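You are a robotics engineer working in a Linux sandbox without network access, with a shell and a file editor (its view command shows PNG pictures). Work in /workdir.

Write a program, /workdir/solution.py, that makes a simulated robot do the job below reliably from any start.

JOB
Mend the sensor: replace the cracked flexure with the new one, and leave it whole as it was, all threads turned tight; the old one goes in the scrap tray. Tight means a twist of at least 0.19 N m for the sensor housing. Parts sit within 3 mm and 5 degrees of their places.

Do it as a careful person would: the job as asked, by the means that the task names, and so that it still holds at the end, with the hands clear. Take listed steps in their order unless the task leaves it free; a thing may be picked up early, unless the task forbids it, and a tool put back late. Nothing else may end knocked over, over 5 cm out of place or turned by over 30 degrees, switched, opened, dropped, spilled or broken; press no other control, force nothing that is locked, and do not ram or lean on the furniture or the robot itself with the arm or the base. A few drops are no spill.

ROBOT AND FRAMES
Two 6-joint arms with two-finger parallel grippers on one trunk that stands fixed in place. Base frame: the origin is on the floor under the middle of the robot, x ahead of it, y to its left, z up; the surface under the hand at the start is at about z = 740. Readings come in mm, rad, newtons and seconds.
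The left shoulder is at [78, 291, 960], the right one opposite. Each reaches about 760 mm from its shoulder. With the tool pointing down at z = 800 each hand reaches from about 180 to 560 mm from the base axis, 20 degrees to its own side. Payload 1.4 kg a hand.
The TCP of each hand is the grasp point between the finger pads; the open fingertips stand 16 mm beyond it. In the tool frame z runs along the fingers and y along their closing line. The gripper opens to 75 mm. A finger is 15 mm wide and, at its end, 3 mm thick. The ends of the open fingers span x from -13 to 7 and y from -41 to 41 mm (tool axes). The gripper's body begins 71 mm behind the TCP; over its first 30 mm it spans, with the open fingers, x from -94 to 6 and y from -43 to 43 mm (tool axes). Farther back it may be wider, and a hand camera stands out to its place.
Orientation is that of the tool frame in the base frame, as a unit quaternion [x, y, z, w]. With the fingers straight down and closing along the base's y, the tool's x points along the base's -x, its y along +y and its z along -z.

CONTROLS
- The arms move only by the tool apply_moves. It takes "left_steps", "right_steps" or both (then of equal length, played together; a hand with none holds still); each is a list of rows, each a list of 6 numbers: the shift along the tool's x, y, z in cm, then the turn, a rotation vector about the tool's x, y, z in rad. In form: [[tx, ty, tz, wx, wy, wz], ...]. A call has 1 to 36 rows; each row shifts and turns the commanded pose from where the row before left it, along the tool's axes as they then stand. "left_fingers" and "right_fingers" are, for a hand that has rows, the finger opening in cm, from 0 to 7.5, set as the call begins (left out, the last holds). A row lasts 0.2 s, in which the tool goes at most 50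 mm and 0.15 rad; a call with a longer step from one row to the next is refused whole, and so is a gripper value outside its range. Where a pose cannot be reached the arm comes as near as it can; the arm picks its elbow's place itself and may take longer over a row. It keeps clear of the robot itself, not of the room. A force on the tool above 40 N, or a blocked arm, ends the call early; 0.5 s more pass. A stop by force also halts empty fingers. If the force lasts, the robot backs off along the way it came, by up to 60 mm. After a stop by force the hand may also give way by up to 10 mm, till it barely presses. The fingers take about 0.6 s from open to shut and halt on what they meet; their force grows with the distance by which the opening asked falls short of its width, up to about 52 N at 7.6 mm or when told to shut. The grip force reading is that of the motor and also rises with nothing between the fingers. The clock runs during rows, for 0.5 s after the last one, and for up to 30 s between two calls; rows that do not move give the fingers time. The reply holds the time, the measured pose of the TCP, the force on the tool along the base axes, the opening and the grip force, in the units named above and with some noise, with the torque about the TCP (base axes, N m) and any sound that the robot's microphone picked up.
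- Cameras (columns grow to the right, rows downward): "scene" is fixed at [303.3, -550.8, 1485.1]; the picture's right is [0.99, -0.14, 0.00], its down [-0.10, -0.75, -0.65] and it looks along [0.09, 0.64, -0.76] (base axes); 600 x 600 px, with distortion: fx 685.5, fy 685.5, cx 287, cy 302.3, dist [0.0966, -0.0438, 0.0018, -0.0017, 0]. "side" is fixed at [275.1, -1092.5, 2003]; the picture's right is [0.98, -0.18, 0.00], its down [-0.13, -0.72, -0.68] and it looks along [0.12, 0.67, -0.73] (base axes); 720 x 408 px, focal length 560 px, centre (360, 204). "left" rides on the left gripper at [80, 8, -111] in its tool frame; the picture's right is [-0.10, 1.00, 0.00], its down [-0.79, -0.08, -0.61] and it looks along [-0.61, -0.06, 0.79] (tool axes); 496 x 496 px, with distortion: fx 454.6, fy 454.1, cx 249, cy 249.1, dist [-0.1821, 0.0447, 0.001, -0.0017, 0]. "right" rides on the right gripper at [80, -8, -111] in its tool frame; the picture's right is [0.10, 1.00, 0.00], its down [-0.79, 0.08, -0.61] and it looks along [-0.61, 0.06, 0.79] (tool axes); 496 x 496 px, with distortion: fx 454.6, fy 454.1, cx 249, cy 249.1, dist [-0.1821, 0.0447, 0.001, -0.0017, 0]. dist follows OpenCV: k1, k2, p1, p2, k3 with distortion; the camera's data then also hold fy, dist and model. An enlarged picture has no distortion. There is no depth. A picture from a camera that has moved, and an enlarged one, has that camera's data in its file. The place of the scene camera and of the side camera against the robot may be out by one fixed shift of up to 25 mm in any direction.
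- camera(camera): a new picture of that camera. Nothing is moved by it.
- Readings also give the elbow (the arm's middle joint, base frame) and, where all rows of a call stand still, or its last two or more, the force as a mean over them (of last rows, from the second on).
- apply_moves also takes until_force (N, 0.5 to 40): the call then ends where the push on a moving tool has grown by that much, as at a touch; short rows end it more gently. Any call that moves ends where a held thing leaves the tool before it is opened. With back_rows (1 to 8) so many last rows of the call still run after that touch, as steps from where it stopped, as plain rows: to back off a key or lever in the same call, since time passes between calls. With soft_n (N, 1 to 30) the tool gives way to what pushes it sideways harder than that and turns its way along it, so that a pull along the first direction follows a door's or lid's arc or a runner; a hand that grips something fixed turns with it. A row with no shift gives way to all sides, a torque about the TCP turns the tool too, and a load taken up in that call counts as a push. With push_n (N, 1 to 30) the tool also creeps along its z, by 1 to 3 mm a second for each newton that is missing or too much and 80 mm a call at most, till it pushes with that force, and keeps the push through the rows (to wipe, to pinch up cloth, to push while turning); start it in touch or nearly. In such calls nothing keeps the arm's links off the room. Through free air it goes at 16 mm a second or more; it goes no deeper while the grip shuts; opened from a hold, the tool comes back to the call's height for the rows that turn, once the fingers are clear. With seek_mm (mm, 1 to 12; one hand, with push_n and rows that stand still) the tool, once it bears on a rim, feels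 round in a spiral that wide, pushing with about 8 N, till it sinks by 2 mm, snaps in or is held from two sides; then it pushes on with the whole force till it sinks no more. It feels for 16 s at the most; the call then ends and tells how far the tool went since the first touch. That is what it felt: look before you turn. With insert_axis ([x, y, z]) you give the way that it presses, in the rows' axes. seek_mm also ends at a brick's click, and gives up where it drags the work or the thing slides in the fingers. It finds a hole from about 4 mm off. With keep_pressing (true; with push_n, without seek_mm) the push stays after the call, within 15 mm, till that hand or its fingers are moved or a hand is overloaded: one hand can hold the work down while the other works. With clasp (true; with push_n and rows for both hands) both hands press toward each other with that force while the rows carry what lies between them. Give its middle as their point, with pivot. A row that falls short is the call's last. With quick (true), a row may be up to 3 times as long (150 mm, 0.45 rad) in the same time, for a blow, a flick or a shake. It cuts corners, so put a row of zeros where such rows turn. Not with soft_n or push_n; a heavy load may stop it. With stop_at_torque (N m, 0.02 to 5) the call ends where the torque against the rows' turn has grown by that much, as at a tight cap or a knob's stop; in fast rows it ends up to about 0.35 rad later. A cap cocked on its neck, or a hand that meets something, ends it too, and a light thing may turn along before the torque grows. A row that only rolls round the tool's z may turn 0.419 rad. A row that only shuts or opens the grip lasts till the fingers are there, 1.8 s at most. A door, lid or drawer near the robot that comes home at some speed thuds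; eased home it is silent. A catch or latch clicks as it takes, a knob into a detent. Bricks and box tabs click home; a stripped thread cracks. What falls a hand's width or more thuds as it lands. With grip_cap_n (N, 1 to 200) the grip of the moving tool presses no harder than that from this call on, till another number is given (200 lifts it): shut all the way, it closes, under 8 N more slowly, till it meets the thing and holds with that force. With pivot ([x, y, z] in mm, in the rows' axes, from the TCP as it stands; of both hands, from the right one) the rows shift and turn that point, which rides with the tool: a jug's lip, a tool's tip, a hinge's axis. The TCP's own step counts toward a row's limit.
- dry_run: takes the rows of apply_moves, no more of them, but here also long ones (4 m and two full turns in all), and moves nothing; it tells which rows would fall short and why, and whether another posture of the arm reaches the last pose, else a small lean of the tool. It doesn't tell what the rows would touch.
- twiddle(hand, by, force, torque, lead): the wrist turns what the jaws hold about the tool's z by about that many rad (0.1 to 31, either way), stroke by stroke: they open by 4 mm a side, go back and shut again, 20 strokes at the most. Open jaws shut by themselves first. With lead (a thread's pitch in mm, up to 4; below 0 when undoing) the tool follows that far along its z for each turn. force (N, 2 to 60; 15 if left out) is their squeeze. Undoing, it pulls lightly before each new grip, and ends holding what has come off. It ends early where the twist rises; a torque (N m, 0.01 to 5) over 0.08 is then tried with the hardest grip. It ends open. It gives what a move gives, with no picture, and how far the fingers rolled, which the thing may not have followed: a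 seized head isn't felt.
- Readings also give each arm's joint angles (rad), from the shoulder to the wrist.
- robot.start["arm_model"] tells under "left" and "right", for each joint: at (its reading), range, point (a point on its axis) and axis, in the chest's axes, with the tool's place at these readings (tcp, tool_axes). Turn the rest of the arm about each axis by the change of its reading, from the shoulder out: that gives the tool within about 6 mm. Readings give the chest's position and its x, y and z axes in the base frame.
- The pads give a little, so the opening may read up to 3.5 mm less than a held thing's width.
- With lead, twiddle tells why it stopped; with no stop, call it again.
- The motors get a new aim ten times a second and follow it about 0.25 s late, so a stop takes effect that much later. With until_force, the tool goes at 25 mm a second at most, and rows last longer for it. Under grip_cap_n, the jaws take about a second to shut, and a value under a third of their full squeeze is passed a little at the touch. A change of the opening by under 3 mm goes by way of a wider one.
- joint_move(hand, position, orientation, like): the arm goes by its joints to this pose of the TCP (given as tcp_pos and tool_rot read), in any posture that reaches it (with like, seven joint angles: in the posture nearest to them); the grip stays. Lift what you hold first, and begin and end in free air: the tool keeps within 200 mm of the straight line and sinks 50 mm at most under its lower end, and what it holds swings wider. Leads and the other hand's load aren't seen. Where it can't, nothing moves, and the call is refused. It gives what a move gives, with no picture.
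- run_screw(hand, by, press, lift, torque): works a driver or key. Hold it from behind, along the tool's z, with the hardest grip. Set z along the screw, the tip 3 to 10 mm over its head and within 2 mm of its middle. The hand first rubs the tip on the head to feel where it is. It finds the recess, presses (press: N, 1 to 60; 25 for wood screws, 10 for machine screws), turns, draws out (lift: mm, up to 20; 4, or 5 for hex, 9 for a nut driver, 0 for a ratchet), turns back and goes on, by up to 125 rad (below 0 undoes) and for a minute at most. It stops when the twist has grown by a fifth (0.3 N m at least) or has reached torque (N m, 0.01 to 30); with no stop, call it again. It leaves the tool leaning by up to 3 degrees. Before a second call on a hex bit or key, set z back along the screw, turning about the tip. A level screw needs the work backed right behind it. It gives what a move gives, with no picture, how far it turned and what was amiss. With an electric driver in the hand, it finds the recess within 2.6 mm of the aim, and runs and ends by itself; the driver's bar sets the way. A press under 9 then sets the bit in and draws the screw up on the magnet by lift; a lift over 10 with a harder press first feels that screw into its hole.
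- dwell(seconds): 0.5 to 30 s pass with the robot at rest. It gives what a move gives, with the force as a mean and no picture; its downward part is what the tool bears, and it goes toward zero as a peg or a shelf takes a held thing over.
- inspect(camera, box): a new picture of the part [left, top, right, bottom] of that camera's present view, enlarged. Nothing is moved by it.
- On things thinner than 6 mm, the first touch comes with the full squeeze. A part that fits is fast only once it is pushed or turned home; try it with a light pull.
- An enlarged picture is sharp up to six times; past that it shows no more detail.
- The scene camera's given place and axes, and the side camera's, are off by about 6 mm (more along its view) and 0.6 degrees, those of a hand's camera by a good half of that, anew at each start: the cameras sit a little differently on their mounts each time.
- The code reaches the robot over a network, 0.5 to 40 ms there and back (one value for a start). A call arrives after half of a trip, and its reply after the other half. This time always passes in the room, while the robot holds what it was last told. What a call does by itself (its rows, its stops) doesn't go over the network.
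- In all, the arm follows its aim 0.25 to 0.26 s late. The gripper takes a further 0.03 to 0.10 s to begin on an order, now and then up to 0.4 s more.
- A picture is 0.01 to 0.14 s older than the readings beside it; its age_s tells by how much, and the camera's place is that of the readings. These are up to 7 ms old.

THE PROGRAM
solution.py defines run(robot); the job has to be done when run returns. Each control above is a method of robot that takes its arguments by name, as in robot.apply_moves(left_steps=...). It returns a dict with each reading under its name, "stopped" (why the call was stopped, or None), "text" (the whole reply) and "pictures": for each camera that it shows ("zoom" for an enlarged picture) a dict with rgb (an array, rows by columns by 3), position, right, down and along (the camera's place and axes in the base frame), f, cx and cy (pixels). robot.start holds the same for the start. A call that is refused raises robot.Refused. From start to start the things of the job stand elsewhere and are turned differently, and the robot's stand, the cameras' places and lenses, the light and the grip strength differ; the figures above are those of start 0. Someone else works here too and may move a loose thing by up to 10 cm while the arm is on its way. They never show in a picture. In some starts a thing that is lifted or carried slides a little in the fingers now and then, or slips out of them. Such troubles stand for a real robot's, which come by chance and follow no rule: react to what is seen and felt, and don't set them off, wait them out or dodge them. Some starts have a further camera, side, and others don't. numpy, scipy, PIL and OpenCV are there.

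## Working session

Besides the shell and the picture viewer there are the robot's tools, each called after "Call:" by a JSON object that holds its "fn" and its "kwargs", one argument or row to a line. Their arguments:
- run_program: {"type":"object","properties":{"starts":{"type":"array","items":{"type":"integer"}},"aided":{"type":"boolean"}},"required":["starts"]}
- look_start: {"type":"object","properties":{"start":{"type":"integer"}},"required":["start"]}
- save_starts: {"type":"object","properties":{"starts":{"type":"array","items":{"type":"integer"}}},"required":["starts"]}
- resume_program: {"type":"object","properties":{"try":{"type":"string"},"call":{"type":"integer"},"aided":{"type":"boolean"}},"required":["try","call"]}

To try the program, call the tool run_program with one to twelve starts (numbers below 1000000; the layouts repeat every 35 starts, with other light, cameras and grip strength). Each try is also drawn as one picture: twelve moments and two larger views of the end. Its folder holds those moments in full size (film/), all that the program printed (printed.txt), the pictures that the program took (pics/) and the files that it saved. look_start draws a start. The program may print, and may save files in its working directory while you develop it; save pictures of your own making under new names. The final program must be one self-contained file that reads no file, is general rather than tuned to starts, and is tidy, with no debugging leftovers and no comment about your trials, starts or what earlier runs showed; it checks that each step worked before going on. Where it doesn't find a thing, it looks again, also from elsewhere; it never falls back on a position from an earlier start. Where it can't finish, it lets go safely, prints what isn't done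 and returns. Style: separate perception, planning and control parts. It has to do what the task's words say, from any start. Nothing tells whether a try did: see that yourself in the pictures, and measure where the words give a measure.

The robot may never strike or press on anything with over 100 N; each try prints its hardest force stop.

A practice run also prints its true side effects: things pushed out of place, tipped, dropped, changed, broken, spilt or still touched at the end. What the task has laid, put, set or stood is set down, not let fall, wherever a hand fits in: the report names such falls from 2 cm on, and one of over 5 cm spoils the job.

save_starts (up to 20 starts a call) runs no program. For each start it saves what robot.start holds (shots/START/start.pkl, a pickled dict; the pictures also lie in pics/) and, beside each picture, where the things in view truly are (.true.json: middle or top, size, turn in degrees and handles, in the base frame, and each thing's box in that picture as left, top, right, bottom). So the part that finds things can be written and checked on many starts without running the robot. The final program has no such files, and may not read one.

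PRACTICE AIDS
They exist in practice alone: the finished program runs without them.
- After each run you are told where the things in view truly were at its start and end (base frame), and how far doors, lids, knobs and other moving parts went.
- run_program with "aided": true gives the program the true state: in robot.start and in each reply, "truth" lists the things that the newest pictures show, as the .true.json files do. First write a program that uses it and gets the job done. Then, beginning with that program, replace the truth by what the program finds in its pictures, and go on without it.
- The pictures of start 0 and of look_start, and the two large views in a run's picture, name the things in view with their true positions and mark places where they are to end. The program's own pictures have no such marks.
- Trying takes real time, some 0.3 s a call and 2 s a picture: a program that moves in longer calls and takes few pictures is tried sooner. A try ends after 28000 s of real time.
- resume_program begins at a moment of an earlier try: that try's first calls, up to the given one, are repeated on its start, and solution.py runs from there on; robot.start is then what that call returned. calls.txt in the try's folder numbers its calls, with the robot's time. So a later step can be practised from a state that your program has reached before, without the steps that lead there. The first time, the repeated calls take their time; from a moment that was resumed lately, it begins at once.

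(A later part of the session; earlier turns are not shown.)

```bash
cd /workdir; cat src/d_control.py src/e_planning.py
```

```text
# ========================================================================= control

class Hand:
    """One arm. Its poses are the motors' readings, corrected by what its camera has shown of the base.

    A Kalman filter holds that correction as offsets of the joints, of the tool and of the arm's
    foot, and a rest that only counts near the anchor, the reading at the last sighting.
    """

    SPREAD = np.repeat([0.03, 1.0, 0.004, 15.0, 0.02, 0.04, 1.0, 0.005], [6, 3, 3, 3, 2, 1, 3, 3])
    PLAY = spread(0.25, 0.25, 0.25, 0.0012, 0.0012, 0.0012)
    TOOL, FOOT, REST = slice(6, 12), slice(12, 18), slice(18, 24)

    def __init__(self, robot, side):
        self.robot, self.side, self.chain = robot, side, Chain(robot.start, side)
        self.error, self.doubt = np.zeros(24), np.diag(self.SPREAD ** 2)
        self.read(robot.start)
        self.aim, self.anchor, self.trim = self.reading, self.reading, np.zeros(6)
        self.mount, self.mounts = inv(self.reading) @ View(robot.start["pictures"][side]).place, []
        self.sightings = 0
        self.load = self.held = None  # the pile in the fingers, and its pose in the tool's frame
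        self.blind = False  # whether the load is felt, but not recognised in the picture

    def read(self, reply):
        def value(name):
            return np.array(reply[f"{self.side}_{name}"], float)
        self.reading = pose(value("tcp_pos"), Rotation.from_quat(value("tool_rot")).as_matrix())
        self.joints, self.twist = value("joint angles")[self.chain.used], value("torque")[2]
        self.gap = float(value("finger_gap"))
        self.reply = reply  #D

    # ---- where the tool truly is

    def nearness(self, readings):
        return closeness(readings, self.anchor, 150, 0.7)

    def terms(self, joints, readings):
        """How each entry of the filter displaces the tool."""
        return np.concatenate([self.chain.sensitivity(joints), self.nearness(readings)[:, None, None] * np.eye(6)], 2)

    @property
    def pose(self):
        return displaced(self.reading, self.terms(self.joints[None], self.reading[None])[0] @ self.error)

    @property
    def trunk(self):
        """The pose of the robot's own frame in the work frame."""
        shift, yaw = self.error[self.FOOT][:3], self.error[self.FOOT][5]
        return upright(shift + MIDDLE, yaw) @ pose(-MIDDLE)

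    def as_read(self, poses):
        """The readings at which the tool is truly at these poses, and the joints' margin there."""
        readings, (joints, miss) = poses, self.chain.inverse(poses)
        for _ in range(2):
            readings = displaced(poses, -self.terms(joints, readings) @ self.error)
            joints, miss = self.chain.inverse(readings, joints)
        return readings, self.chain.margin(joints) - miss / 20

    def eased(self, poses):
        """The poses, turned about the TCP as far as it takes to keep the wrist off its stops."""
        low, high = self.chain.limits[3:].T
        for _ in range(2):
            joints = self.chain.inverse(self.as_read(poses)[0])[0]
            allowed = np.c_[joints[:, :3], np.clip(joints[:, 3:], low + 0.09, high - 0.09)]
            turns = self.chain.forward(allowed)[0] @ self.chain.forward(joints)[0].transpose(0, 2, 1)
            poses = displaced(poses, np.c_[0 * poses[:, :3, 3], rotvec(turns)])
        return poses

    def carried_over(self):
        """The filter's state and doubt with the anchor moved here, and how that state displaces the tool."""
        keep, fresh = np.ones(24), np.zeros(24)
        keep[self.REST] = self.nearness(self.reading[None])[0]
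        fresh[self.REST] = (1 - keep[self.REST] ** 2) * self.SPREAD[self.REST] ** 2
        terms = np.c_[self.chain.sensitivity(self.joints[None])[0], np.eye(6)]
        return self.error * keep, self.doubt * np.outer(keep, keep) + np.diag(fresh), terms

    def pose_doubt(self):
        _, doubt, terms = self.carried_over()
        return terms @ doubt @ terms.T + self.PLAY

    def learn(self, T, noise):
        """Take in that the tool is now truly at T, give or take the covariance noise."""
        miss, (error, doubt, terms) = offset(self.pose, T), self.carried_over()
        surprise = miss @ np.linalg.solve(self.pose_doubt() + noise, miss)
        note('  learn', self.side, miss * DEG, 'surprise', surprise, 'noise', np.sqrt(np.diag(noise)) * DEG)  #D
        doubt[self.REST, self.REST] += np.diag(self.SPREAD[self.REST] ** 2) * np.clip(surprise / 15 - 1, 0, 10)
        gain = doubt @ terms.T @ np.linalg.inv(terms @ doubt @ terms.T + self.PLAY + noise)
        self.error, self.doubt, self.anchor = error + gain @ miss, doubt - gain @ terms @ doubt, self.reading
        self.sightings += 1

    def remount(self, mount):
        """Take in a measure of where the camera sits on the tool; the camera's own pose stays as it is."""
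        self.mounts.append(mount)
        mean = displaced(self.mount, np.median([offset(self.mount, m) for m in self.mounts], 0))
        if self.sightings:
            self.error[self.TOOL] += offset(np.eye(4), self.mount @ inv(mean))
        self.mount = mean

    def look(self, picture=None):
        view = View(picture or self.robot.camera(camera=self.side)["pictures"][self.side])
        view.place = self.pose @ self.mount
        if self.gap > 73 and len(self.mounts) < 7:
            fingers = fit_mount(view, self.mount, self.gap)
            note('  mount', self.side, fingers.share, (inv(fingers.T) @ view.place)[:3, 3])  #D
            if fingers.share > 0.75:
                self.remount(inv(fingers.T) @ view.place)
                view.place = self.pose @ self.mount
        block_gripper(view, self.pose, self.gap)
        return view

    # ---- moving

    def rows(self, start, aims):
        steps = [inv(last) @ aim for last, aim in zip([start, *aims], aims)]
        return {f"{self.side}_steps": [np.r_[step[:3, 3] / 10, rotvec(step[:3, :3])].tolist() for step in steps]}

    def paced(self, aims):
        """The aims, filled in so that no row is too long. A nearly straight elbow swings unless it turns slowly."""
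        ends = np.array([self.aim, *aims])
        elbow = self.chain.inverse(ends)[0][:, 2]
        counts = np.abs(np.diff(elbow)) / np.maximum(0.025, 0.25 * (np.minimum(elbow[:-1], elbow[1:]) - 0.45))
        return [step for A, B, count in zip(ends, ends[1:], counts) for step in line(A, B, 45, 0.145, count)]

    def play(self, aims, gap=None, **options):
        """Go through aims (poses as read). Tells whether the force or the twist asked for ended the way."""
        aims = self.paced(aims)
        if gap is not None:
            options[f"{self.side}_fingers"] = float(np.clip(gap, 0, 75)) / 10
        for first in range(0, len(aims), 36):
            start, part, width = self.aim, aims[first:first + 36], self.gap
            try:
                reply = self.robot.apply_moves(**self.rows(start, part), **options)
            except self.robot.Refused as refusal:
                raise Trouble(f"a move of the {self.side} hand was refused: {refusal}") from refusal
            self.read(reply)
            self.aim, stopped = part[-1], reply.get("stopped")
            trace(self, part, options)  #D
            if stopped and "row's line" in stopped:
                self.aim = min([start, *line(start, self.aim, 0.25)], key=lambda T: norm(offset(T, self.reading)[:3]))
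            elif stopped or norm(offset(self.aim, self.reading)[:3]) > 15:
                self.aim = self.reading
                if "amount asked" not in (stopped or ""):
                    raise Trouble(f"the {self.side} hand was stopped: {stopped or 'it fell short'}")
            if self.load and abs(self.gap - width) > 2.0:
                raise Trouble(f"the {self.load.name} has slipped")
            if stopped:
                return True
        return False

    def aims(self, poses):
        return list(displaced(self.as_read(np.array(poses))[0], self.trim))

    def follow(self, poses, **options):
        aims = self.aims(poses)
        return self.play([*aims, aims[-1]], **options)

    def go(self, T, pace=15.0, **options):
        aim = self.aims([T])[0]
        return self.play([*line(self.aim, aim, pace), aim], **options)

    def retreat(self, distance):
        """Draw the tool back along the fingers, as far as the arm can."""
        way = self.eased(np.array(line(self.pose, backed(self.pose, distance), 15)))
        possible = np.cumprod(self.as_read(way)[1] > 0.03).sum()
        if possible:
            self.follow(way[:possible])

    def can_follow(self, poses):
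        aims = self.aims(poses[::-1][::len(poses) // 36 + 1][::-1])
        try:
            reply = self.robot.dry_run(**self.rows(self.aim, aims))
        except self.robot.Refused:
            return False
        if reply.get(f"{self.side} hand would fall short"): note('  DRY', reply['text'][:300])  #D
        return not reply.get(f"{self.side} hand would fall short")

    def start_afresh(self):
        """Drop the trim, and trust the reading if the command has drifted away from it."""
        lag, self.trim = offset(self.reading, self.aim), np.zeros(6)
        if norm(lag[:3]) > 6 or norm(lag[3:]) > 0.025:
            self.aim = self.reading

    def make_up(self):
        """Add to later aims the lag that the joints' friction now causes, other than in height."""
        limit = np.array([6, 6, 0, 0.04, 0.04, 0.04])
        self.trim = np.clip(offset(self.reading, self.aim), -limit, limit)

    def settle(self, T, within=0.7, height=True):
        """Work the tool to T against the joints' friction."""
        for _ in range(3):
            miss = offset(self.pose, T) * [1, 1, height, 1, 1, 1]
            if norm(miss[:2]) < within and abs(miss[2]) < within and norm(miss[3:]) < 0.015:
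                break
            self.play([displaced(self.aim, miss)] * 2)
        self.make_up()

    def shift(self, dz, pace=10.0, **options):
        """Go straight up or down from where the tool is."""
        here, there = self.as_read(np.array([self.pose, raised(self.pose, dz)]))[0]
        aim = displaced(self.aim, offset(here, there))
        return self.play([*line(self.aim, aim, pace), aim], **options)

    def open(self, gap):
        self.play([self.aim] * 3, gap)

    def close(self, force):
        self.play([self.aim] * 5, 0, grip_cap_n=force)


# ======================================================================== planning

PINCH, WRIST = np.array([-1.0, 0, 11]), np.array([-44.0, 0, -240])
FINGERTIP = [(-4, 0, 18), (5.8, 0, 18)]
FAR, NEAR = 70.0, 28.0  # how far back from a grasp the hand stops to look
YAWS, PITCHES = np.arange(36) * np.pi / 18, np.array([-0.5, -0.35, -0.2, 0.0, 0.2, 0.35, 0.55, 0.7])
SLANTS = np.array([-0.75, -0.68, -0.6, -0.5, -0.4, -0.15, 0.15, 0.5, 0.6, 0.7, 0.8, 0.9])  # pitches for fallen parts
ON_SIDE, OVERTURNED = 1.0, 2.2  # leans from which on a part counts as such
HOPELESS = 100.0
SHOULDERS = np.array([(60.0, -300, TABLE), (60.0, 300, TABLE)])  # as seen from above
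TRUNK = [Box((-300, -450, 0), (164, 450, 868)), *(Cylinder(60, 0, 1060, shoulder[:2]) for shoulder in SHOULDERS)]
# The hands keep to the bench round the sensor: off the wall at its left and the leaflets that lean behind it.
BOUNDS = [Box((-500, 440, 0), (900, 900, 900)),
          *(Box((170 + z / 2, -900, 0), (900, 900, z + 30)) for z in range(0, 270, 60))]


def hand_shape(gap):
    """The hand as points in the tool's frame, each with the radius of the matter round it."""
    z = np.array([17.5, 10, 3, -10, -22, -35, -48, -62])
    back, thick = np.interp(-z, [-16.3, 10, 62], [-4, -27, -72]), np.interp(-z, [-16.3, 10, 62], [3.3, 7.5, 33])
    finger = np.vstack([np.c_[0 * z + 6, 0 * z, z], np.c_[0 * z + 6, thick, z], np.c_[back, 0 * z, z],
                        np.c_[back / 2, thick / 2, z]])
    shape = [(*point, 0) for side in (-1, 1) for point in on_finger(finger, gap, side)]
    shape += [(x, y, -82, 15) for x in (-80, -55, -30, -5) for y in (-55, -28, 0, 28, 55)]
    shape += [(80, -10, -126, 23), (80, 10, -126, 23), (103, 0, -137, 8)]
    shape += [(30, 0, -125, 30), (-44, 0, -150, 45), (-44, 0, -220, 45)]
    return np.array(shape)


def load_shape(hand):
    if hand.load is None:
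        return np.zeros((0, 4))
    points = apply(hand.held, np.vstack([hand.load.hull(), np.zeros(3)]))
    return np.c_[points, np.zeros(len(points))]


def spread_over(poses, shape):
    return shape[:, :3] @ poses[:, :3, :3].transpose(0, 2, 1) + poses[:, None, :3, 3]


def headroom(poses, shape, things, margins):
    """How far a shape at each pose could sink before it comes, by each margin, too near a thing or meets the table."""
    points = spread_over(poses, shape)
    low = points[..., 2] - shape[:, 3]
    room = np.tile(low.min(1) - TABLE, (len(margins), 1))
    for T, solids in things:
        local = apply(inv(T), points)
        for solid in solids:
            beside, over = solid.beside(local) - shape[:, 3], low - T[2, 3] - solid.top
            room = np.minimum(room, [np.where(beside < margin, over, np.inf).min(1) for margin in margins])
    return room


def grasp_of(part, yaw, pitch):
    """The tool's pose in the frame of a part that it holds."""
    T = tool_pose((0, 0, 0), yaw, pitch)
    return pose([*-apply(T, PINCH)[:2], part.tip - apply(T, FINGERTIP)[:, 2].min()]) @ T


def grasps_of(part, T):
    """Grasps of a part at the pose T, a row for each way of gripping and a column for each of YAWS, and their prices.

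    A part on its side or overturned is best taken aslant, so that the wrist can give it a quarter turn.
    """
    if lean_of(T) < ON_SIDE:
        rows, price = [grasp_of(part, 0, pitch) for pitch in PITCHES], 3 * np.abs(PITCHES - 0.25)[:, None] + 0 * YAWS
    elif lean_of(T) > OVERTURNED:
        rows = [part.overturned(np.eye(4)) @ grasp_of(part, 0, pitch) for pitch in SLANTS]
        price = 5 * np.abs(np.abs(SLANTS) - 0.7)[:, None] + 0 * YAWS
    else:
        frame = inv(T) @ upright(apply(T, part.middle) - part.tip * UP, np.arctan2(T[1, 2], T[0, 2]))
        ways = np.array(list(itertools.product((6.0, 4.0, 2.0), (0, np.pi), SLANTS)))
        rows = [frame @ raised(grasp_of(part, yaw, pitch), -depth) for depth, yaw, pitch in ways]
        rows = [raised(grasp, max(0, 2.5 - apply(grasp, FINGERTIP)[:, 2].min())) for grasp in rows]
        price = (5 * np.abs(np.abs(ways[:, 2]) - 0.7) + 1.5 * (6 - ways[:, 0]))[:, None] + HOPELESS * (YAWS > 0)
    return np.array([[upright((0, 0, 0), yaw) @ grasp for yaw in YAWS] for grasp in rows]), price


class Site:
    """A place for a pile: its pose T there, and how deep it slides in. price makes a site less welcome."""

    def __init__(self, kind, T, depth=0.0, price=0.0):
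        self.kind, self.T, self.depth, self.price = kind, T, depth, price

    @property
    def mouth(self):
        return self.T[2, 3] + self.depth

    def above(self, rise):
        """The site of a part that is so much higher up in the pile."""
        return Site(self.kind, raised(self.T, rise), max(0, self.depth - rise))
< truncated lines 303-361 >
...ll())
        lowest = hull[hull[:, 2].argmin()]
        return raised(T, max(0, min(self.floor(lowest), self.floor(T[:3, 3])) - lowest[2] - 1))

    def occupied(self, pile, T):
        """Whether another ring is known to be where this one would be at T."""
        known = [(raised(self.base, part.seat), part) for part in self.tower]
        known += [(other.T @ pose((part.seat - other.foot.seat) * UP), part)
                  for other in self.piles if other.T is not None for part in other.parts]
        return pile.foot.pinned and any(norm(apply(F, part.middle) - apply(T, pile.foot.middle)) < 6
                                        for F, part in known if part.pinned and part not in pile.parts)

    def astray(self):
        """The piles that lie on the base, and the rings that don't lie flat on the table, the highest first."""
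        def propped(pile):
            underside = pile.T[2, 3] + pile.foot.body.radius * np.sin(lean_of(pile.T))
            high = pile.fallen and underside > self.floor(pile.T[:3, 3]) + 7
            return pile.foot.pinned and (high or lean_of(pile.T) > ON_SIDE)

        piles = sorted((pile for pile in self.piles if pile.T is not None), key=lambda pile: -pile.T[2, 3])
        return [pile for pile in piles if apart(pile.T, self.base) < 60 or propped(pile)]

    def things(self, but=None):
        """Poses and solids of all that is known, or feared, to stand on the table."""
        things = self.fixtures()
        for pile in (pile for pile in self.piles if pile is not but):
            for T in [site.T for site in pile.hints] if pile.T is None else [self.grounded(pile, pile.T)]:
                hull, middle = apply(T, pile.hull()), apply(T, pile.height / 2 * UP) * [1, 1, 0]
                radius = np.linalg.norm((hull - middle)[:, :2], axis=1).max()
                things.append((pose(middle), [Cylinder(radius, 0, hull[:, 2].max())]))
        return things

    def away_from(self, point):
        return np.linalg.norm((self.cells - point)[..., :2], axis=2)

    def on_table(self, point):
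        """Whether bare table or known things surround a point, as they don't a picture on the leaflet."""
        around = np.abs(self.away_from(point) - 50) < 10
        return around.any() and (self.bare | (self.beside_things() < 14))[around].mean() > 0.3

    def beside_things(self):
        return np.min([solid.beside(apply(inv(T), self.cells)) for T, solids in self.things() for solid in solids], 0)

    def room_in(self, cells):
        return cv2.distanceTransform(cells.astype(np.uint8), cv2.DIST_L2, 5) * self.STEP

    def strangeness(self, points):
        """How much of each row of points hangs low over cells that show neither bare table nor a known thing."""
        room = self.room_in(self.bare | (self.beside_things() < 14))
        ij = np.clip(np.round((points - self.cells[0, 0])[..., :2] / self.STEP), 0, len(room) - 1).astype(int)
        return ((room[ij[..., 0], ij[..., 1]] < 8) * np.exp((TABLE - points[..., 2]) / 25)).sum(1)

    def free_spots(self, count=5):
        """Roomy spots on the table near the base."""
        room = np.minimum(self.room_in(self.bare), self.beside_things() - 8)
        price = self.away_from(self.base[:3, 3]) / 100 + np.maximum(62 - room, 0) / 8 + HOPELESS * (room < 34)
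        price += np.maximum(265 - self.cells[..., 0], 0) / 25  # near the robot
        price += np.maximum(apply(inv(self.base), self.cells)[..., 0], 0) / 100  # near the leaflet
        price += np.maximum(np.min([self.away_from(shoulder) for shoulder in SHOULDERS], 0) - 480, 0) / 40
        if self.tray is not None:  # a hand that reaches far comes in low, and needs a free lane
            way = min(self.tray[:3, 3] - SHOULDERS, key=norm)
            price += 4 * (norm(way) > 540) * (self.away_from(self.tray[:3, 3] - 140 * unit(way)) < 85)
        return [Site("table", pose(self.cells[i, j]), price=-value)
                for _, i, j, value in peaks(-price[None], count, 9) if -value < HOPELESS]


class Planner:
    """Chooses hands, grasps, viewpoints and ways."""

    def __init__(self, hands, bench=None):
        self.hands, self.bench, self.failed = hands, bench, []

    def home(self, hand):
        return hand.trunk @ tool_pose([330, hand.chain.shoulder[1], 1130], 0.0, 0.8)

    def things(self, hand, but=None):
        return [(hand.trunk, TRUNK), *(self.bench.things(but) if self.bench else [])]

    def bounds(self):
        return [(self.bench.base, BOUNDS)] if self.bench else []

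    def strain(self, hand, poses, shape, but=None, clear=1.2):
        """What speaks against each pose: joints near their limits, the other arm's side, things, past failures."""
        readings, margin = hand.as_read(poses)
        strain = np.where(margin < 0.06, HOPELESS, 12 * np.maximum(0.35 - margin, 0) ** 1.5)
        strain += np.maximum(-np.sign(hand.chain.shoulder[1]) * poses[:, 1, 3] - 110, 0) / 50
        kept = strain < HOPELESS
        if kept.any():
            tight = headroom(poses[kept], shape, self.things(hand, but), (3, 8, 15)) < clear
            against = headroom(readings[kept], shape[shape[:, 3] > 0], [(np.eye(4), TRUNK)], (4,))[0] < 10
            outside = headroom(poses[kept], shape, self.bounds(), (-30, -15, 0, 15, 30)) < clear
            strain[kept] += [HOPELESS, 2, 0.7] @ tight + HOPELESS * against + [4, 3, 2, 1, 0.5] @ outside
        failures = sum(closeness(poses, T, 90, 0.3) for side, T in self.failed if side == hand.side)
        return strain + 5 * failures + HOPELESS * (failures > 1.4)

    def cost(self, hand, pile, T, grasps, depth):
        """The cost of each grasp for working on a pile at the pose T, coming, looking and going included."""
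        shape, tools = hand_shape(pile.opening), T @ grasps
        cost = self.strain(hand, tools, shape, pile)
        for stations in (backed(tools, FAR), raised(tools, depth + 25)):
            kept = cost < HOPELESS
            if kept.any():
                cost[kept] = np.maximum(cost[kept], self.strain(hand, stations[kept], shape, pile))
        target, eyes = apply(T, pile.foot.body.high * UP), (backed(tools, 40) @ hand.mount)[:, :3, 3]
        for F, solids in self.bench.things(pile):
            aside = [solid for solid in solids if solid.beside(apply(inv(F), target)) > 22]
            cost += 5 * ~in_sight(apply(inv(F), eyes), apply(inv(F), target), [s for s in aside if s.top + F[2, 3] > target[2] + 15], 12)
        return cost + 0.5 * self.bench.strangeness(spread_over(tools, shape))

    def taking(self, hand, pile):
        """The table of grasps for a pile where it lies, and that of their costs."""
        T = self.bench.grounded(pile, pile.T)
        grasps, cost = grasps_of(pile.foot, T)
        cost[cost < HOPELESS] += self.cost(hand, pile, T, grasps[cost < HOPELESS], pile.depth)
        rows = np.argsort(cost.min(1))[:max(1, min(12, (cost.min(1) < HOPELESS).sum()))]
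        return grasps[rows], cost[rows]

    def hems_in(self, other, pile):
        """Whether the pile would be much harder to take if the other one were on the bench too."""
        without = min(self.taking(hand, pile)[1].min() for hand in self.hands)
        self.bench.piles.append(other)
        beside = min(self.taking(hand, pile)[1].min() for hand in self.hands)
        self.bench.piles.remove(other)
        note('hems in', without, beside)  #D
        return beside > without + 2.5

    def choose_grasp(self, pile, sites, busy):
        """The hand and the grasp that serve best both to take the pile and to bring it to one of the sites."""
        best = (HOPELESS, None, None)
        for hand in self.hands:
            grasps, take = self.taking(hand, pile)
            grasps = grasps.reshape(-1, 4, 4)
            for site in sites if take.min() < best[0] else ():
                bring = self.cost(hand, pile, self.bench.grounded(pile, site.T), grasps, site.depth)
                bring = np.min([np.roll(bring.reshape(take.shape), -turn, 1) for turn in site.turns(pile)], 0)
                total = (take + bring).ravel() + site.price + 2.0 * (hand is not busy)
                best = min(best, (total.min(), hand, grasps[total.argmin()]), key=lambda choice: choice[0])
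        note('grasp', pile.name, best[0], best[1] and best[1].side, best[1] and np.degrees(np.arcsin(-best[2][2, 0])))  #D
        return best[1:]

    def prone_sites(self, part, spots):
        """Ways to lay a part on its side, priced by how well it could then be taken anew and stood up."""
        pile = Pile([part], None, fallen=True)
        sites = [Site("table", spun(spot.T, yaw) @ part.prone, price=40.0) for spot in spots for yaw in YAWS[::3]]
        grasps, price = grasps_of(part, sites[0].T)
        for hand in self.hands:
            bring = np.min([self.cost(hand, pile, spot.T, grasps.reshape(-1, 4, 4), 0) for spot in spots], 0)
            bring = bring.reshape(price.shape).min(1) + price[:, 0]
            useful = bring < HOPELESS
            for site in sites if useful.any() else ():
                site.price = min(site.price, *self.cost(hand, pile, site.T, grasps[useful, 0], 0) + bring[useful])
        return sorted(sites, key=lambda site: site.price)[:30]

    def choose_site(self, hand, sites, yaw=None):
        """The site for what the hand holds, and by how much the pile is to be turned in it."""
        pile, best = hand.load, (HOPELESS, None, None)
        for site in sites:
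            turns = YAWS[site.turns(pile)]
            grasps = np.array([spun(pose(3 * UP), turn) for turn in turns]) @ inv(hand.held)
            cost = self.cost(hand, pile, self.bench.grounded(pile, site.T), grasps, site.depth) + site.price
            cost += 0.3 * np.abs(wrap(yaw_of(site.T @ grasps) - (yaw_of(hand.pose) if yaw is None else yaw)))
            best = min(best, (cost.min(), site, turns[cost.argmin()]), key=lambda choice: choice[0])
        note('site', pile.name, best[0], best[1] and (best[1].kind, best[1].T[:3, 3], best[2]))  #D
        return best[1:]

    def choose_arc(self, hands, busy):
        """The hand, the pitch and the widest range of yaws for turning the housing."""
        seat, pile, best = self.bench.seat(HOUSING), Pile([HOUSING], None), (0.0, None, 0.0, 0.0, 0.0)
        for hand, pitch in itertools.product(hands, (0.0, 0.2, 0.35)):
            yaws = hand.chain.bearing(seat.T[:3, 3]) + np.arange(-24, 25) * 0.1
            grasps = np.array([grasp_of(HOUSING, yaw, pitch) for yaw in yaws])
            cost = self.cost(hand, pile, pose(seat.T[:3, 3]), grasps, seat.depth)
            for good, run in itertools.groupby(range(len(yaws)), lambda k: cost[k] < min(cost.min() + 1.3, HOPELESS)):
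                run = list(run)
                worth = (min(len(run), 36) - 3 * cost[run].mean() - 8 * abs(pitch - 0.2) - 6 * (hand is not busy))
                if good and len(run) > 12 and worth + HOPELESS > best[0]:
                    spare = max(0, len(run) - 36) * 0.05
                    best = (worth + HOPELESS, hand, pitch, yaws[run[0]] + spare, yaws[run[-1]] - spare)
        if best[1] is None:
            raise Trouble("no hand has room to turn the housing")
        note('arc', best[0], best[1].side, *best[2:])  #D
        return best[1:]

    def viewpoint(self, hand, target, distance, swing=0.0, pitch=0.15):
        """A tool pose that has the target ahead of the fingers, turned by about swing from the arm's bearing."""
        ahead = apply(hand.mount, distance * unit(np.array([0.28, -0.34, 1] if hand.load else [0, -0.22, 1])))
        options = np.array(list(itertools.product(np.arange(-6, 7) * 0.3, (-0.5, -0.3, -0.1, 0.05, 0.2, 0.35, 0.5))))
        bearing = hand.chain.bearing(target)
        poses = np.array([tool_pose(target, bearing + yaw, lean) for yaw, lean in options]) @ pose(-ahead)
        shape = np.vstack([hand_shape(75), load_shape(hand)])
        cost = self.strain(hand, poses, shape, clear=20 if hand.load else 35)
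        cost += HOPELESS * (headroom(poses, shape, self.bounds(), (10,))[0] < 15)
        cost += np.abs(options[:, 0] - swing) + 3 * np.abs(options[:, 1] - pitch)
        cost += [20 * ~in_sight(target[None], eye, TRUNK, 10)[0] for eye in (poses @ hand.mount)[:, :3, 3]]
        return poses[cost.argmin()], cost.min()

    def routes(self, hand, goal):
        """Ways to the goal, the most direct first. A load stays as low as the things under it allow."""
        start, loaded = hand.pose, hand.load is not None
        pace, beside, over = (16, 18, 14) if loaded else (30, 28, 25)
        shape = np.vstack([hand_shape(hand.gap), load_shape(hand)])
        middle = (start[:3, 3] + goal[:3, 3]) / 2
        middle[0], middle[2] = np.clip(middle[0], 300, 400), max(middle[2], 860)
        via, routes = tool_pose(middle, hand.chain.bearing(middle), 0.25), []
        direct = [np.array(sweep(hand, start, goal, pivot, pace)) for pivot in (np.zeros(3), WRIST)]
        for poses in direct * loaded:
            poses[1:-1, 2, 3] = min(start[2, 3], goal[2, 3])
        round_about = [np.array(sweep(hand, start, via, pivot, pace) + sweep(hand, via, goal, pivot, pace))
                       for pivot in (np.zeros(3), WRIST)]
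        for rank, poses in enumerate([*direct, hand.chain.between(start, goal, pace), *round_about]):
            robot, *others = self.things(hand) + self.bounds()
            room = np.minimum(headroom(poses, shape, [robot], (2,))[0] + 8, headroom(poses, shape, others, (beside,))[0])
            z = poses[:, 2, 3] + np.maximum(over - room, 0)
            steps = np.abs(np.arange(len(z)) - np.arange(len(z))[:, None])
            poses[:, 2, 3] = (z - 1.5 * pace * np.maximum(steps - 1, 0)).max(1)
            plain = np.array([*line(start, poses[0], pace), *poses, *line(poses[-1], goal, pace)])
            way = np.array([*hand.eased(plain[:-1]), goal])
            lean = np.linalg.norm(rotvec(way[:, :3, :3] @ plain[:, :3, :3].transpose(0, 2, 1)), axis=1).max()
            margin = hand.as_read(way[1:])[1].min() if z.max() < 1200 and lean < 0.6 else -np.inf
            routes.append((min(margin, 0.05) - 0.01 * lean - 1e-3 * (rank > 1) - 1e-5 * len(way), way))
        return [way for margin, way in sorted(routes, key=lambda route: -route[0]) if margin > -0.1]


def sweep(hand, A, B, pivot, pace):
    """Poses from A to B: the tool's point pivot goes straight, and the wrist turns the way round that it can."""
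    bearings = [hand.chain.bearing(T[:3, 3]) for T in (A, B)]
    yaws = [bearing + wrap(yaw_of(T) - bearing) for T, bearing in zip((A, B), bearings)]
    A, B = (pose(apply(T, pivot), rot(-yaw * UP) @ T[:3, :3]) for T, yaw in zip((A, B), yaws))
    way, turn = offset(A, B), yaws[1] - yaws[0]
    count = int(max(1, norm(way[:3]) / pace, np.hypot(turn, norm(way[3:])) / 0.12)) + 1
    return [displaced(displaced(A, way * s), np.r_[0, 0, 0, 0, 0, yaws[0] + turn * s]) @ pose(-pivot)
            for s in np.linspace(0, 1, count + 1)]
```

```bash
cd /workdir; sed -n 88,152p src/e_planning.py
```

```text
    def mouth(self):
        return self.T[2, 3] + self.depth

    def above(self, rise):
        """The site of a part that is so much higher up in the pile."""
        return Site(self.kind, raised(self.T, rise), max(0, self.depth - rise))

    def turns(self, pile):
        """The columns of YAWS by which a pile may be turned here. A stack goes back on the pins as it was."""
        if self.kind == "base" and pile.foot.pinned:
            return [0] if len(pile.parts) > 1 else [0, len(YAWS) // 2]
        return list(range(len(YAWS)))


class Bench:
    """What is known of the table and the things on it."""

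    STEP, HALF = 5.0, 420.0

    def __init__(self, base):
        self.base, self.tower, self.piles = base, list(AS_FOUND), [Pile([NEW], None)]
        self.tray = self.spares = None
        self.unscrewed, self.tight = 0.0, True  # the housing: its turn from the tight seat, and whether that was felt
        ticks = np.arange(-self.HALF, self.HALF + 1, self.STEP)
        self.cells = np.stack(np.meshgrid(ticks, ticks, [0], indexing="ij"), -1)[:, :, 0] + base[:3, 3]
        self.bare = np.zeros(self.cells.shape[:2], bool)

    def pile_of(self, part):
        return next((pile for pile in self.piles if part in pile.parts), None)

    def seat(self, part):
        """Where a part goes on the base; the housing only gets to the start of its thread."""
        height = part.seat + THREAD_LENGTH * (part is HOUSING)
        mouth = HOUSING.seat + HOUSING.height if part is STYLUS else PIN_TOP
        return Site("base", raised(self.base, height), mouth - height)

    def site(self, kind):
        if kind == "tray":
            return Site(kind, raised(self.tray, TRAY_FLOOR), TRAY_WALL - TRAY_FLOOR)
        return Site(kind, self.spares @ pose([*SOCKET.xy, SOCKET.low]), SOCKET.high - SOCKET.low)

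    def tray_sites(self):
        """The tray's middle and, for an arm that hardly reaches it, nearer places where a ring comes down aslant."""
        middle = self.site("tray")
        sites = [middle]
        for way, tilt in itertools.product(unit(self.tray[:3, 3] - SHOULDERS), (0.2, 0.35)):
            place = middle.T[:3, 3] - 45 * tilt * way + OLD.body.radius * np.sin(tilt) * UP
            T = upright(place, np.arctan2(way[1], way[0])) @ pose(R=rot([0, -tilt, 0]))
            sites.append(Site("tray", T, middle.depth, price=2 + 5 * tilt))
        return sites

    def fixtures(self):
        """Poses and solids of the base, the tray and the spares board, as far as they are found."""
        found = [(self.base, [*PLATE, COLLAR, BOSS, *PINS, *stacked(self.tower, 0)[0]]),
                 (self.tray, TRAY), (self.spares, [SPARES, SOCKET])]
        return [(at_height(T, TABLE), solids) for T, solids in found if T is not None]

    def floor(self, point):
        """The height of the table, or of the fixture on it, under a point."""
        tops = [solids[0].top for T, solids in self.fixtures() if solids[0].beside(apply(inv(T), point)) < 0]
        return TABLE + max(tops, default=0)

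    def grounded(self, pile, T):
        """The pose T of a pile, raised onto what it rests on if it was measured lower."""
        hull = apply(T, pile.hull())
```

```bash
cd /workdir; cat src/f_scout.py
```

```text
# ================================================================= moving and looking

class Worker:
    """Moves one hand at a time about the bench and keeps the bench up to date with what it sees."""

    def __init__(self, robot):
        self.robot, self.hands = robot, [Hand(robot, side) for side in ("left", "right")]
        self.planner, self.bench = Planner(self.hands), None
        self.busy, self.clues, self.last_seen = None, {}, []

    def travel(self, hand, goal, gap=None, then=()):
        """Bring the hand to goal, provided that it could go on through the poses then."""
        hand.start_afresh()
        for way in self.planner.routes(hand, goal)[:3]:
            if hand.can_follow([*way, *then]):
                hand.follow(way, gap=gap)
                return
        self.planner.failed.append((hand.side, goal))
        raise NoWay(f"the {hand.side} hand has no way to where it should go")

    def rest(self, hand):
        if norm(offset(hand.pose, self.planner.home(hand))[:3]) > 60:
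            self.travel(hand, self.planner.home(hand))

    def use(self, hand):
        """Make room for this hand, and let it learn its errors if it is new to the work."""
        for other in self.hands:
            if other is not hand:
                self.rest(other)
        self.busy = hand
        for swing, pitch in ((0.0, 0.3), (0.9, 0.1), (-0.9, 0.1), (0.4, 0.0), (-0.4, 0.4)):
            if self.bench and hand.sightings < 4:
                self.look_from(hand, self.bench.base[:3, 3] + 25 * UP, 270, swing, pitch)

    # ---- one picture

    def sight(self, hand, unsure=(), picture=None):
        """A picture, with the hand's pose and its hold on its load brought up to date from it."""
        view = hand.look(picture)
        keep(view, 'sight', tool=hand.pose, held=hand.held, load=hand.load and [p.name for p in hand.load.parts], base=self.bench.base, tower=[p.name for p in self.bench.tower], gap=hand.gap)  #D
        if hand.load and not hand.blind:
            self.measure_hold(hand, view)
        if hand.load:
            view = view.without([apply(hand.pose @ hand.held, solid.hull(1.5)) for solid in hand.load.solids])
        self.register(hand, view.without(self.hulls()), unsure)
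        view.place = hand.pose @ hand.mount
        if hand.sightings:
            self.bench.bare |= bare_table(view, self.bench.base, Bench.HALF, Bench.STEP)
        return view

    def hulls(self, but=None):
        """The loose piles as convex bodies; for the sake of the pile but, what else may hide it instead of it."""
        bench = self.bench
        things = [(pile.T, pile.solids) for pile in bench.piles if pile.T is not None and pile is not but]
        if but and (but.T is None or apart(but.T, bench.base) > 60):
            things.append((bench.base, stacked(bench.tower, 0)[0]))
        if but and but.T is not None and not but.depth and bench.spares is not None:
            things.append((bench.spares, [SOCKET]))
        return [apply(T, solid.hull(2)) for T, solids in things for solid in solids]

    def register(self, hand, view, unsure):
        """Correct the hand's pose by the base, if that is in view."""
        base, tool, model = self.bench.base, hand.pose, base_model(self.bench.tower, unsure)
        if view.shows(view.project(apply(base, model(apply(inv(base), view.place[:3, 3]))[0]))).sum() < 60:
            show(view, 'nobase')  #D
            return
        doubt = 4 * turned(hand.pose_doubt(), base[:3, :3].T)
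        fit = best_fit(view, model, base, doubt, apply(inv(base), tool[:3, 3]), enough=0.72)
        if hand.sightings < 3 and not fit.holds(0.7, 130):
            fit = find_base(view, self.bench.tower, yaw_of(base) + np.array([-0.12, 0, 0.12]), unsure)
            if not (fit and fit.holds(0.65, 120)):
                show(view, 'basemiss', fit)  #D
                return
            fit = Fit(view, model, fit.T, doubt, NARROW, apply(inv(fit.T), tool[:3, 3]))
        note('  base', fit.share, fit.count); show(view, 'base', fit)  #D
        if fit.holds(0.58, 50):
            hand.learn(base @ inv(fit.T) @ tool, 9 * turned(fit.cov, base[:3, :3]))

    def measure_hold(self, hand, view):
        pile, guess = hand.load, hand.pose @ hand.held
        axes = rot(yaw_of(hand.pose) * UP)
        fit = fit_pile(view, pile, guess, turned(spread(0.4, 0.3, 1.5, 0.008, 0.02, 0.03), axes), tries=1)
        for slide in range(0, int(pile.foot.height - pile.foot.tip), 8):
            if fit.share < 0.7:
                other = fit_pile(view, pile, raised(guess, -slide), turned(spread(4, 1.5, 6, 0.04, 0.15, 0.15), axes))
                fit = other if other.merit > 1.4 * fit.merit else fit
        if pile.foot.pinned and len(pile.parts) == 1 and fit.share < 0.8:
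            fit = rightly_turned(view, pile, fit)
        note('  hold', pile.name, fit.share, fit.count, offset(hand.held, inv(hand.pose) @ fit.T) * DEG)  #D
        if not fit.holds(0.5 if len(pile.parts) == 1 else 0.58, 40):
            show(view, 'holdmiss', fit); keep(view, 'holdmiss', guess=guess, parts=[p.name for p in pile.parts])  #D
            raise Trouble(f"the {pile.name} is not seen in the fingers")
        hand.held = inv(hand.pose) @ fit.T
        show(view, 'held', fit)  #D
        if len(pile.parts) > 1 and apply(inv(hand.held), FINGERTIP)[:, 2].min() > pile.foot.height - 2:
            self.shed(hand)
            raise Trouble(f"the {pile.foot.name} has slid out of the fingers")

    def shed(self, hand):
        """Count the lowest ring of the load as missing."""
        pile = hand.load
        rise = pile.parts[1].seat - pile.foot.seat
        self.lose(Pile([pile.foot], hand.pose @ hand.held, hints=pile.hints))
        hand.held = hand.held @ pose(rise * UP)
        hand.load = Pile(pile.parts[1:], hand.pose @ hand.held, hints=[site.above(rise) for site in pile.hints])

    def lose(self, pile):
        """Count each part of a pile as missing; of the hints, those near its last place stay."""
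        bench, hints = self.bench, [site for site in pile.hints if apart(site.T, pile.T) < 50]
        bench.piles = [other for other in bench.piles if other is not pile]
        bench.bare &= bench.away_from(pile.T[:3, 3]) > 200
        self.last_seen.append(pile.T[:3, 3])
        for part in pile.parts[::-1]:
            sites = [site.above(part.seat - pile.foot.seat) for site in hints]
            bench.piles.append(Pile([part], None, hints=sites, fallen=True))

    def observe(self, view, pile, reach=0.0, least=0.6):
        """Bring the pile's pose up to date; it may have been moved by up to reach. Tells whether it was seen."""
        view, guess, screens = view.without(self.hulls(pile)), pile.T, screens_of(pile, pile.depth)

        def sound(fit):
            clear = pile.foot is STYLUS and fit.holds(0.5, 60) and colours_match(view, pile, fit.T)
            return (clear or fit.holds(least, 40)) and not self.bench.occupied(pile, fit.T)

        fit = fit_pile(view, pile, guess, spread(3, 3, 2.5, 0.02, 0.02, 0.08), screens, 3)
        if fit.share < 0.72:
            fit = best_of([fit, fit_pile(view, pile, guess, spread(5, 5, 5, 0.12, 0.12, 0.15), screens, 12)])
        if pile.foot.pinned and len(pile.parts) == 1 and not pile.depth:
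            fit = rightly_turned(view, pile, fit)
        if reach and not sound(fit):
            fit = find_pile(view, pile, guess[:3, 3], reach, yaw_of(guess)) or fit
        note('  observe', pile.name, fit.share, fit.count, offset(guess, fit.T) * DEG, truth_of(self.robot, pile, fit.T))  #D
        show(view, 'observe', fit)  #D
        if not sound(fit):
            keep(view, 'obsmiss', guess=guess, parts=[p.name for p in pile.parts])  #D
            return False
        pile.T = fit.T
        return True

    def observe_site(self, view, kind):
        """Bring the pose of the tray or the spares board up to date. Tells whether it was seen."""
        bench, refine = self.bench, fit_tray if kind == "tray" else fit_spares
        fit = refine(view.without(self.hulls()), getattr(bench, kind))
        if kind == "spares":  # a part that lies close may be behind the socket rather than before it
            fit = max(fit, refine(view, bench.spares), key=lambda fit: fit.holds(0.6, 35) * fit.merit)
        note('  site', kind, fit.share, fit.count, offset(getattr(bench, kind), fit.T) * DEG); show(view, kind, fit)  #D
        if fit.holds(0.6, 35):
            setattr(bench, kind, levelled(fit.T, [*SOCKET.xy, SOCKET.high] if kind == "spares" else [0, 0, 0]))
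        return fit.holds(0.6, 35)

    # ---- searching

    def find_sensor(self):
        """Pin the work frame to the sensor's base."""
        def base_in(hand, picture=None):
            view = hand.look(picture)
            fit = find_base(view, AS_FOUND, np.arange(24) * np.pi / 24)
            note('find base', hand.side, fit and (fit.share, fit.count, fit.T[:3, 3])); show(view, 'find', fit)  #D
            return [np.r_[fit.T[:2, 3], wrap(yaw_of(fit.T), np.pi)]] if fit and fit.holds(0.65, 120) else []

        pictures = [(hand, self.robot.start["pictures"][hand.side]) for hand in self.hands]
        found = [place for hand, picture in pictures for place in base_in(hand, picture)]
        for y, x, hand in itertools.product((40, 180, -100), (400, 500, 300), self.hands):
            if found:
                break
            self.use(hand)
            if self.reach_viewpoint(hand, np.array([x, y, TABLE]), 370):
                found, pictures = base_in(hand), []
        if not found:
            raise Trouble("the sensor was not found")
        x, y, _ = np.mean(found, 0)
        yaw = found[0][2] + np.mean([wrap(place[2] - found[0][2], np.pi) for place in found])
        self.bench = self.planner.bench = Bench(upright([x, y, TABLE], yaw))
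        for hand, picture in pictures:
            self.gather(hand, self.sight(hand, picture=picture))

    def reach_viewpoint(self, hand, target, distance, swing=0.0, pitch=0.15):
        goal, cost = self.planner.viewpoint(hand, target, distance, swing, pitch)
        note('viewpoint', hand.side, target, cost, goal[:3, 3])  #D
        try:
            if cost < HOPELESS:
                self.travel(hand, goal, None if hand.load else 75)
        except NoWay:
            return False
        return cost < HOPELESS

    def look_from(self, hand, target, distance, swing=0.0, pitch=0.15):
        """Look at a place and note clues to all that is missing."""
        if self.reach_viewpoint(hand, target, distance, swing, pitch):
            view = self.sight(hand)
            self.gather(hand, view)
            return view

    def look_at(self, target, distance, swing=0.0, pitch=0.15):
        """The same with the hand that is best placed for it; a hand that holds something stays in use."""
        hands = [hand for hand in self.hands if hand.load] or self.hands
        hand = min(hands, key=lambda h: self.planner.viewpoint(h, target, distance, swing, pitch)[1] + 3 * (h is not self.busy))
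        self.use(hand)
        return self.look_from(hand, target, distance, swing, pitch)

    def missing(self):
        return [*(pile for pile in self.bench.piles if pile.T is None),
                *(kind for kind in ("tray", "spares") if getattr(self.bench, kind) is None)]

    def must_search(self):
        """Lost parts wait while a hand is full, or while something lies astray that may cover them."""
        wait = self.bench.astray() or any(hand.load for hand in self.hands)
        return any(not (wait and isinstance(thing, Pile)) for thing in self.missing())

    def gather(self, hand, view):
        """Note where missing things seem to be."""
        if not hand.sightings:
            return
        bench, middle = self.bench, view.aim_at(TABLE)
        for thing in self.missing():
            if thing == "tray":
                T, score = match_patch(view, "red", (55, 55), TABLE + 12, middle, 260)
            elif thing == "spares":
                T, score = match_patch(view, "green", SPARES.high[:2], TABLE + SPARES.top, middle, 260)
            else:
                fits = [*self.at_hints(view, thing), find_pile(view.without(self.hulls(thing)), thing, middle, 260)]
                fit = best_of(fit for fit in fits if fit and bench.on_table(fit.T[:3, 3])
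                              and not bench.occupied(thing, fit.T))
                T, score = (fit.T, fit.share - 0.15) if fit and fit.count > 30 else (None, 0)
                show(view, 'clue', fit)  #D
            note('  clue', getattr(thing, 'name', thing), score, None if T is None else T[:3, 3])  #D
            if score > 0.25:
                self.clues.setdefault(thing, []).append((score, T))

    def at_hints(self, view, pile):
        """Fits of a lost pile in, or on the mouth of, the site that it came from or was meant for.

        A ring on the pins sits lower if the rings that belong under it are gone.
        """
        view, bench = view.without(self.hulls()), self.bench
        for site in pile.hints:
            on_pins = pile.foot.pinned and apart(site.T, bench.base) < 10
            lowest = TABLE + MENDED[len(bench.tower)].seat if on_pins else site.T[2, 3]
            for z in {*np.arange(site.T[2, 3], lowest - 3, -11), site.T[2, 3] + site.depth * pile.foot.pinned}:
                doubt = spread(4, 4, 8, 0.1, 0.1, 0.1)
                fit = fit_pile(view, pile, at_height(site.T, z), doubt, screens_of(pile, site.depth))
                if fit.T[2, 3] > lowest - 7 and colours_match(view, pile, fit.T):
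                    yield fit

    def confirm(self, thing, T, swing):
        """Take a closer look at a clue."""
        bench, is_pile = self.bench, isinstance(thing, Pile)
        view = self.look_at(T[:3, 3], 210 if is_pile else 270, swing)
        if view is None:
            return
        if is_pile:
            in_socket = thing.foot is STYLUS and lean_of(T) < 0.3
            depths = [site.mouth - T[2, 3] for site in thing.hints if apart(site.T, T) < 25]
            thing.T, thing.depth = T, max([(SOCKET.high - SOCKET.low) * in_socket, *depths])
            seen = self.observe(view, thing, 40, 0.7 if lean_of(T) > 0.2 else 0.62)
            seen = seen and colours_match(view.without(self.hulls(thing)), thing, thing.T)
            if not (seen and bench.on_table(thing.T[:3, 3])):
                thing.T = None
        elif thing == "tray":
            bench.tray = match_patch(view, "red", (55, 55), TABLE + 12, T[:3, 3], 70)[0]
            if not self.observe_site(view, "tray"):
                bench.tray = None
        else:
            board, score = match_patch(view, "green", SPARES.high[:2], TABLE + SPARES.top, T[:3, 3], 70)
            fit = best_of(fit_spares(masked, spun(board, turn), True)
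                          for masked in (view, view.without(self.hulls())) for turn in (0, np.pi))
            note('  board', score, board[:3, 3], 'socket', fit.share, fit.count, fit.T[:3, 3]); show(view, 'socket', fit)  #D
            if score > 0.3 and fit.holds(0.6, 70):
                bench.spares = levelled(fit.T, [*SOCKET.xy, SOCKET.high])

    def follow_clues(self, swing, least):
        for thing in self.missing():
            for _ in range(3):
                clues = sorted(self.clues.pop(thing, []), key=lambda clue: -clue[0])
                if thing not in self.missing() or not clues or clues[0][0] < least:
                    self.clues[thing] = clues if thing in self.missing() else []
                    break
                self.confirm(thing, clues[0][1], swing)
                self.clues[thing] = [clue for clue in self.clues.get(thing, []) + clues if apart(clue[1], clues[0][1]) > 30]

    def search(self):
        """Look round, first where things were last seen, until there is something to go on with."""
        around = [(-130, 0), (-90, -190), (-90, 190), (70, -170), (70, 170), (110, 0), (-190, -230), (-190, 230)]
        places = [*self.last_seen[::-1][:2], *(apply(self.bench.base, [x, y, 0]) for x, y in around)]
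        for swing, distance in ((0.0, 340), (0.8, 280), (-0.8, 280)):
            for place in places:
                self.follow_clues(swing, 0.42)
                if not self.must_search():
                    return
                self.look_at(np.r_[max(place[0], 230), place[1], TABLE], distance, swing)
            self.follow_clues(swing, 0.0)
        if self.must_search():
            raise Missing("not found: " + ", ".join(getattr(thing, "name", thing) for thing in self.missing()))
```

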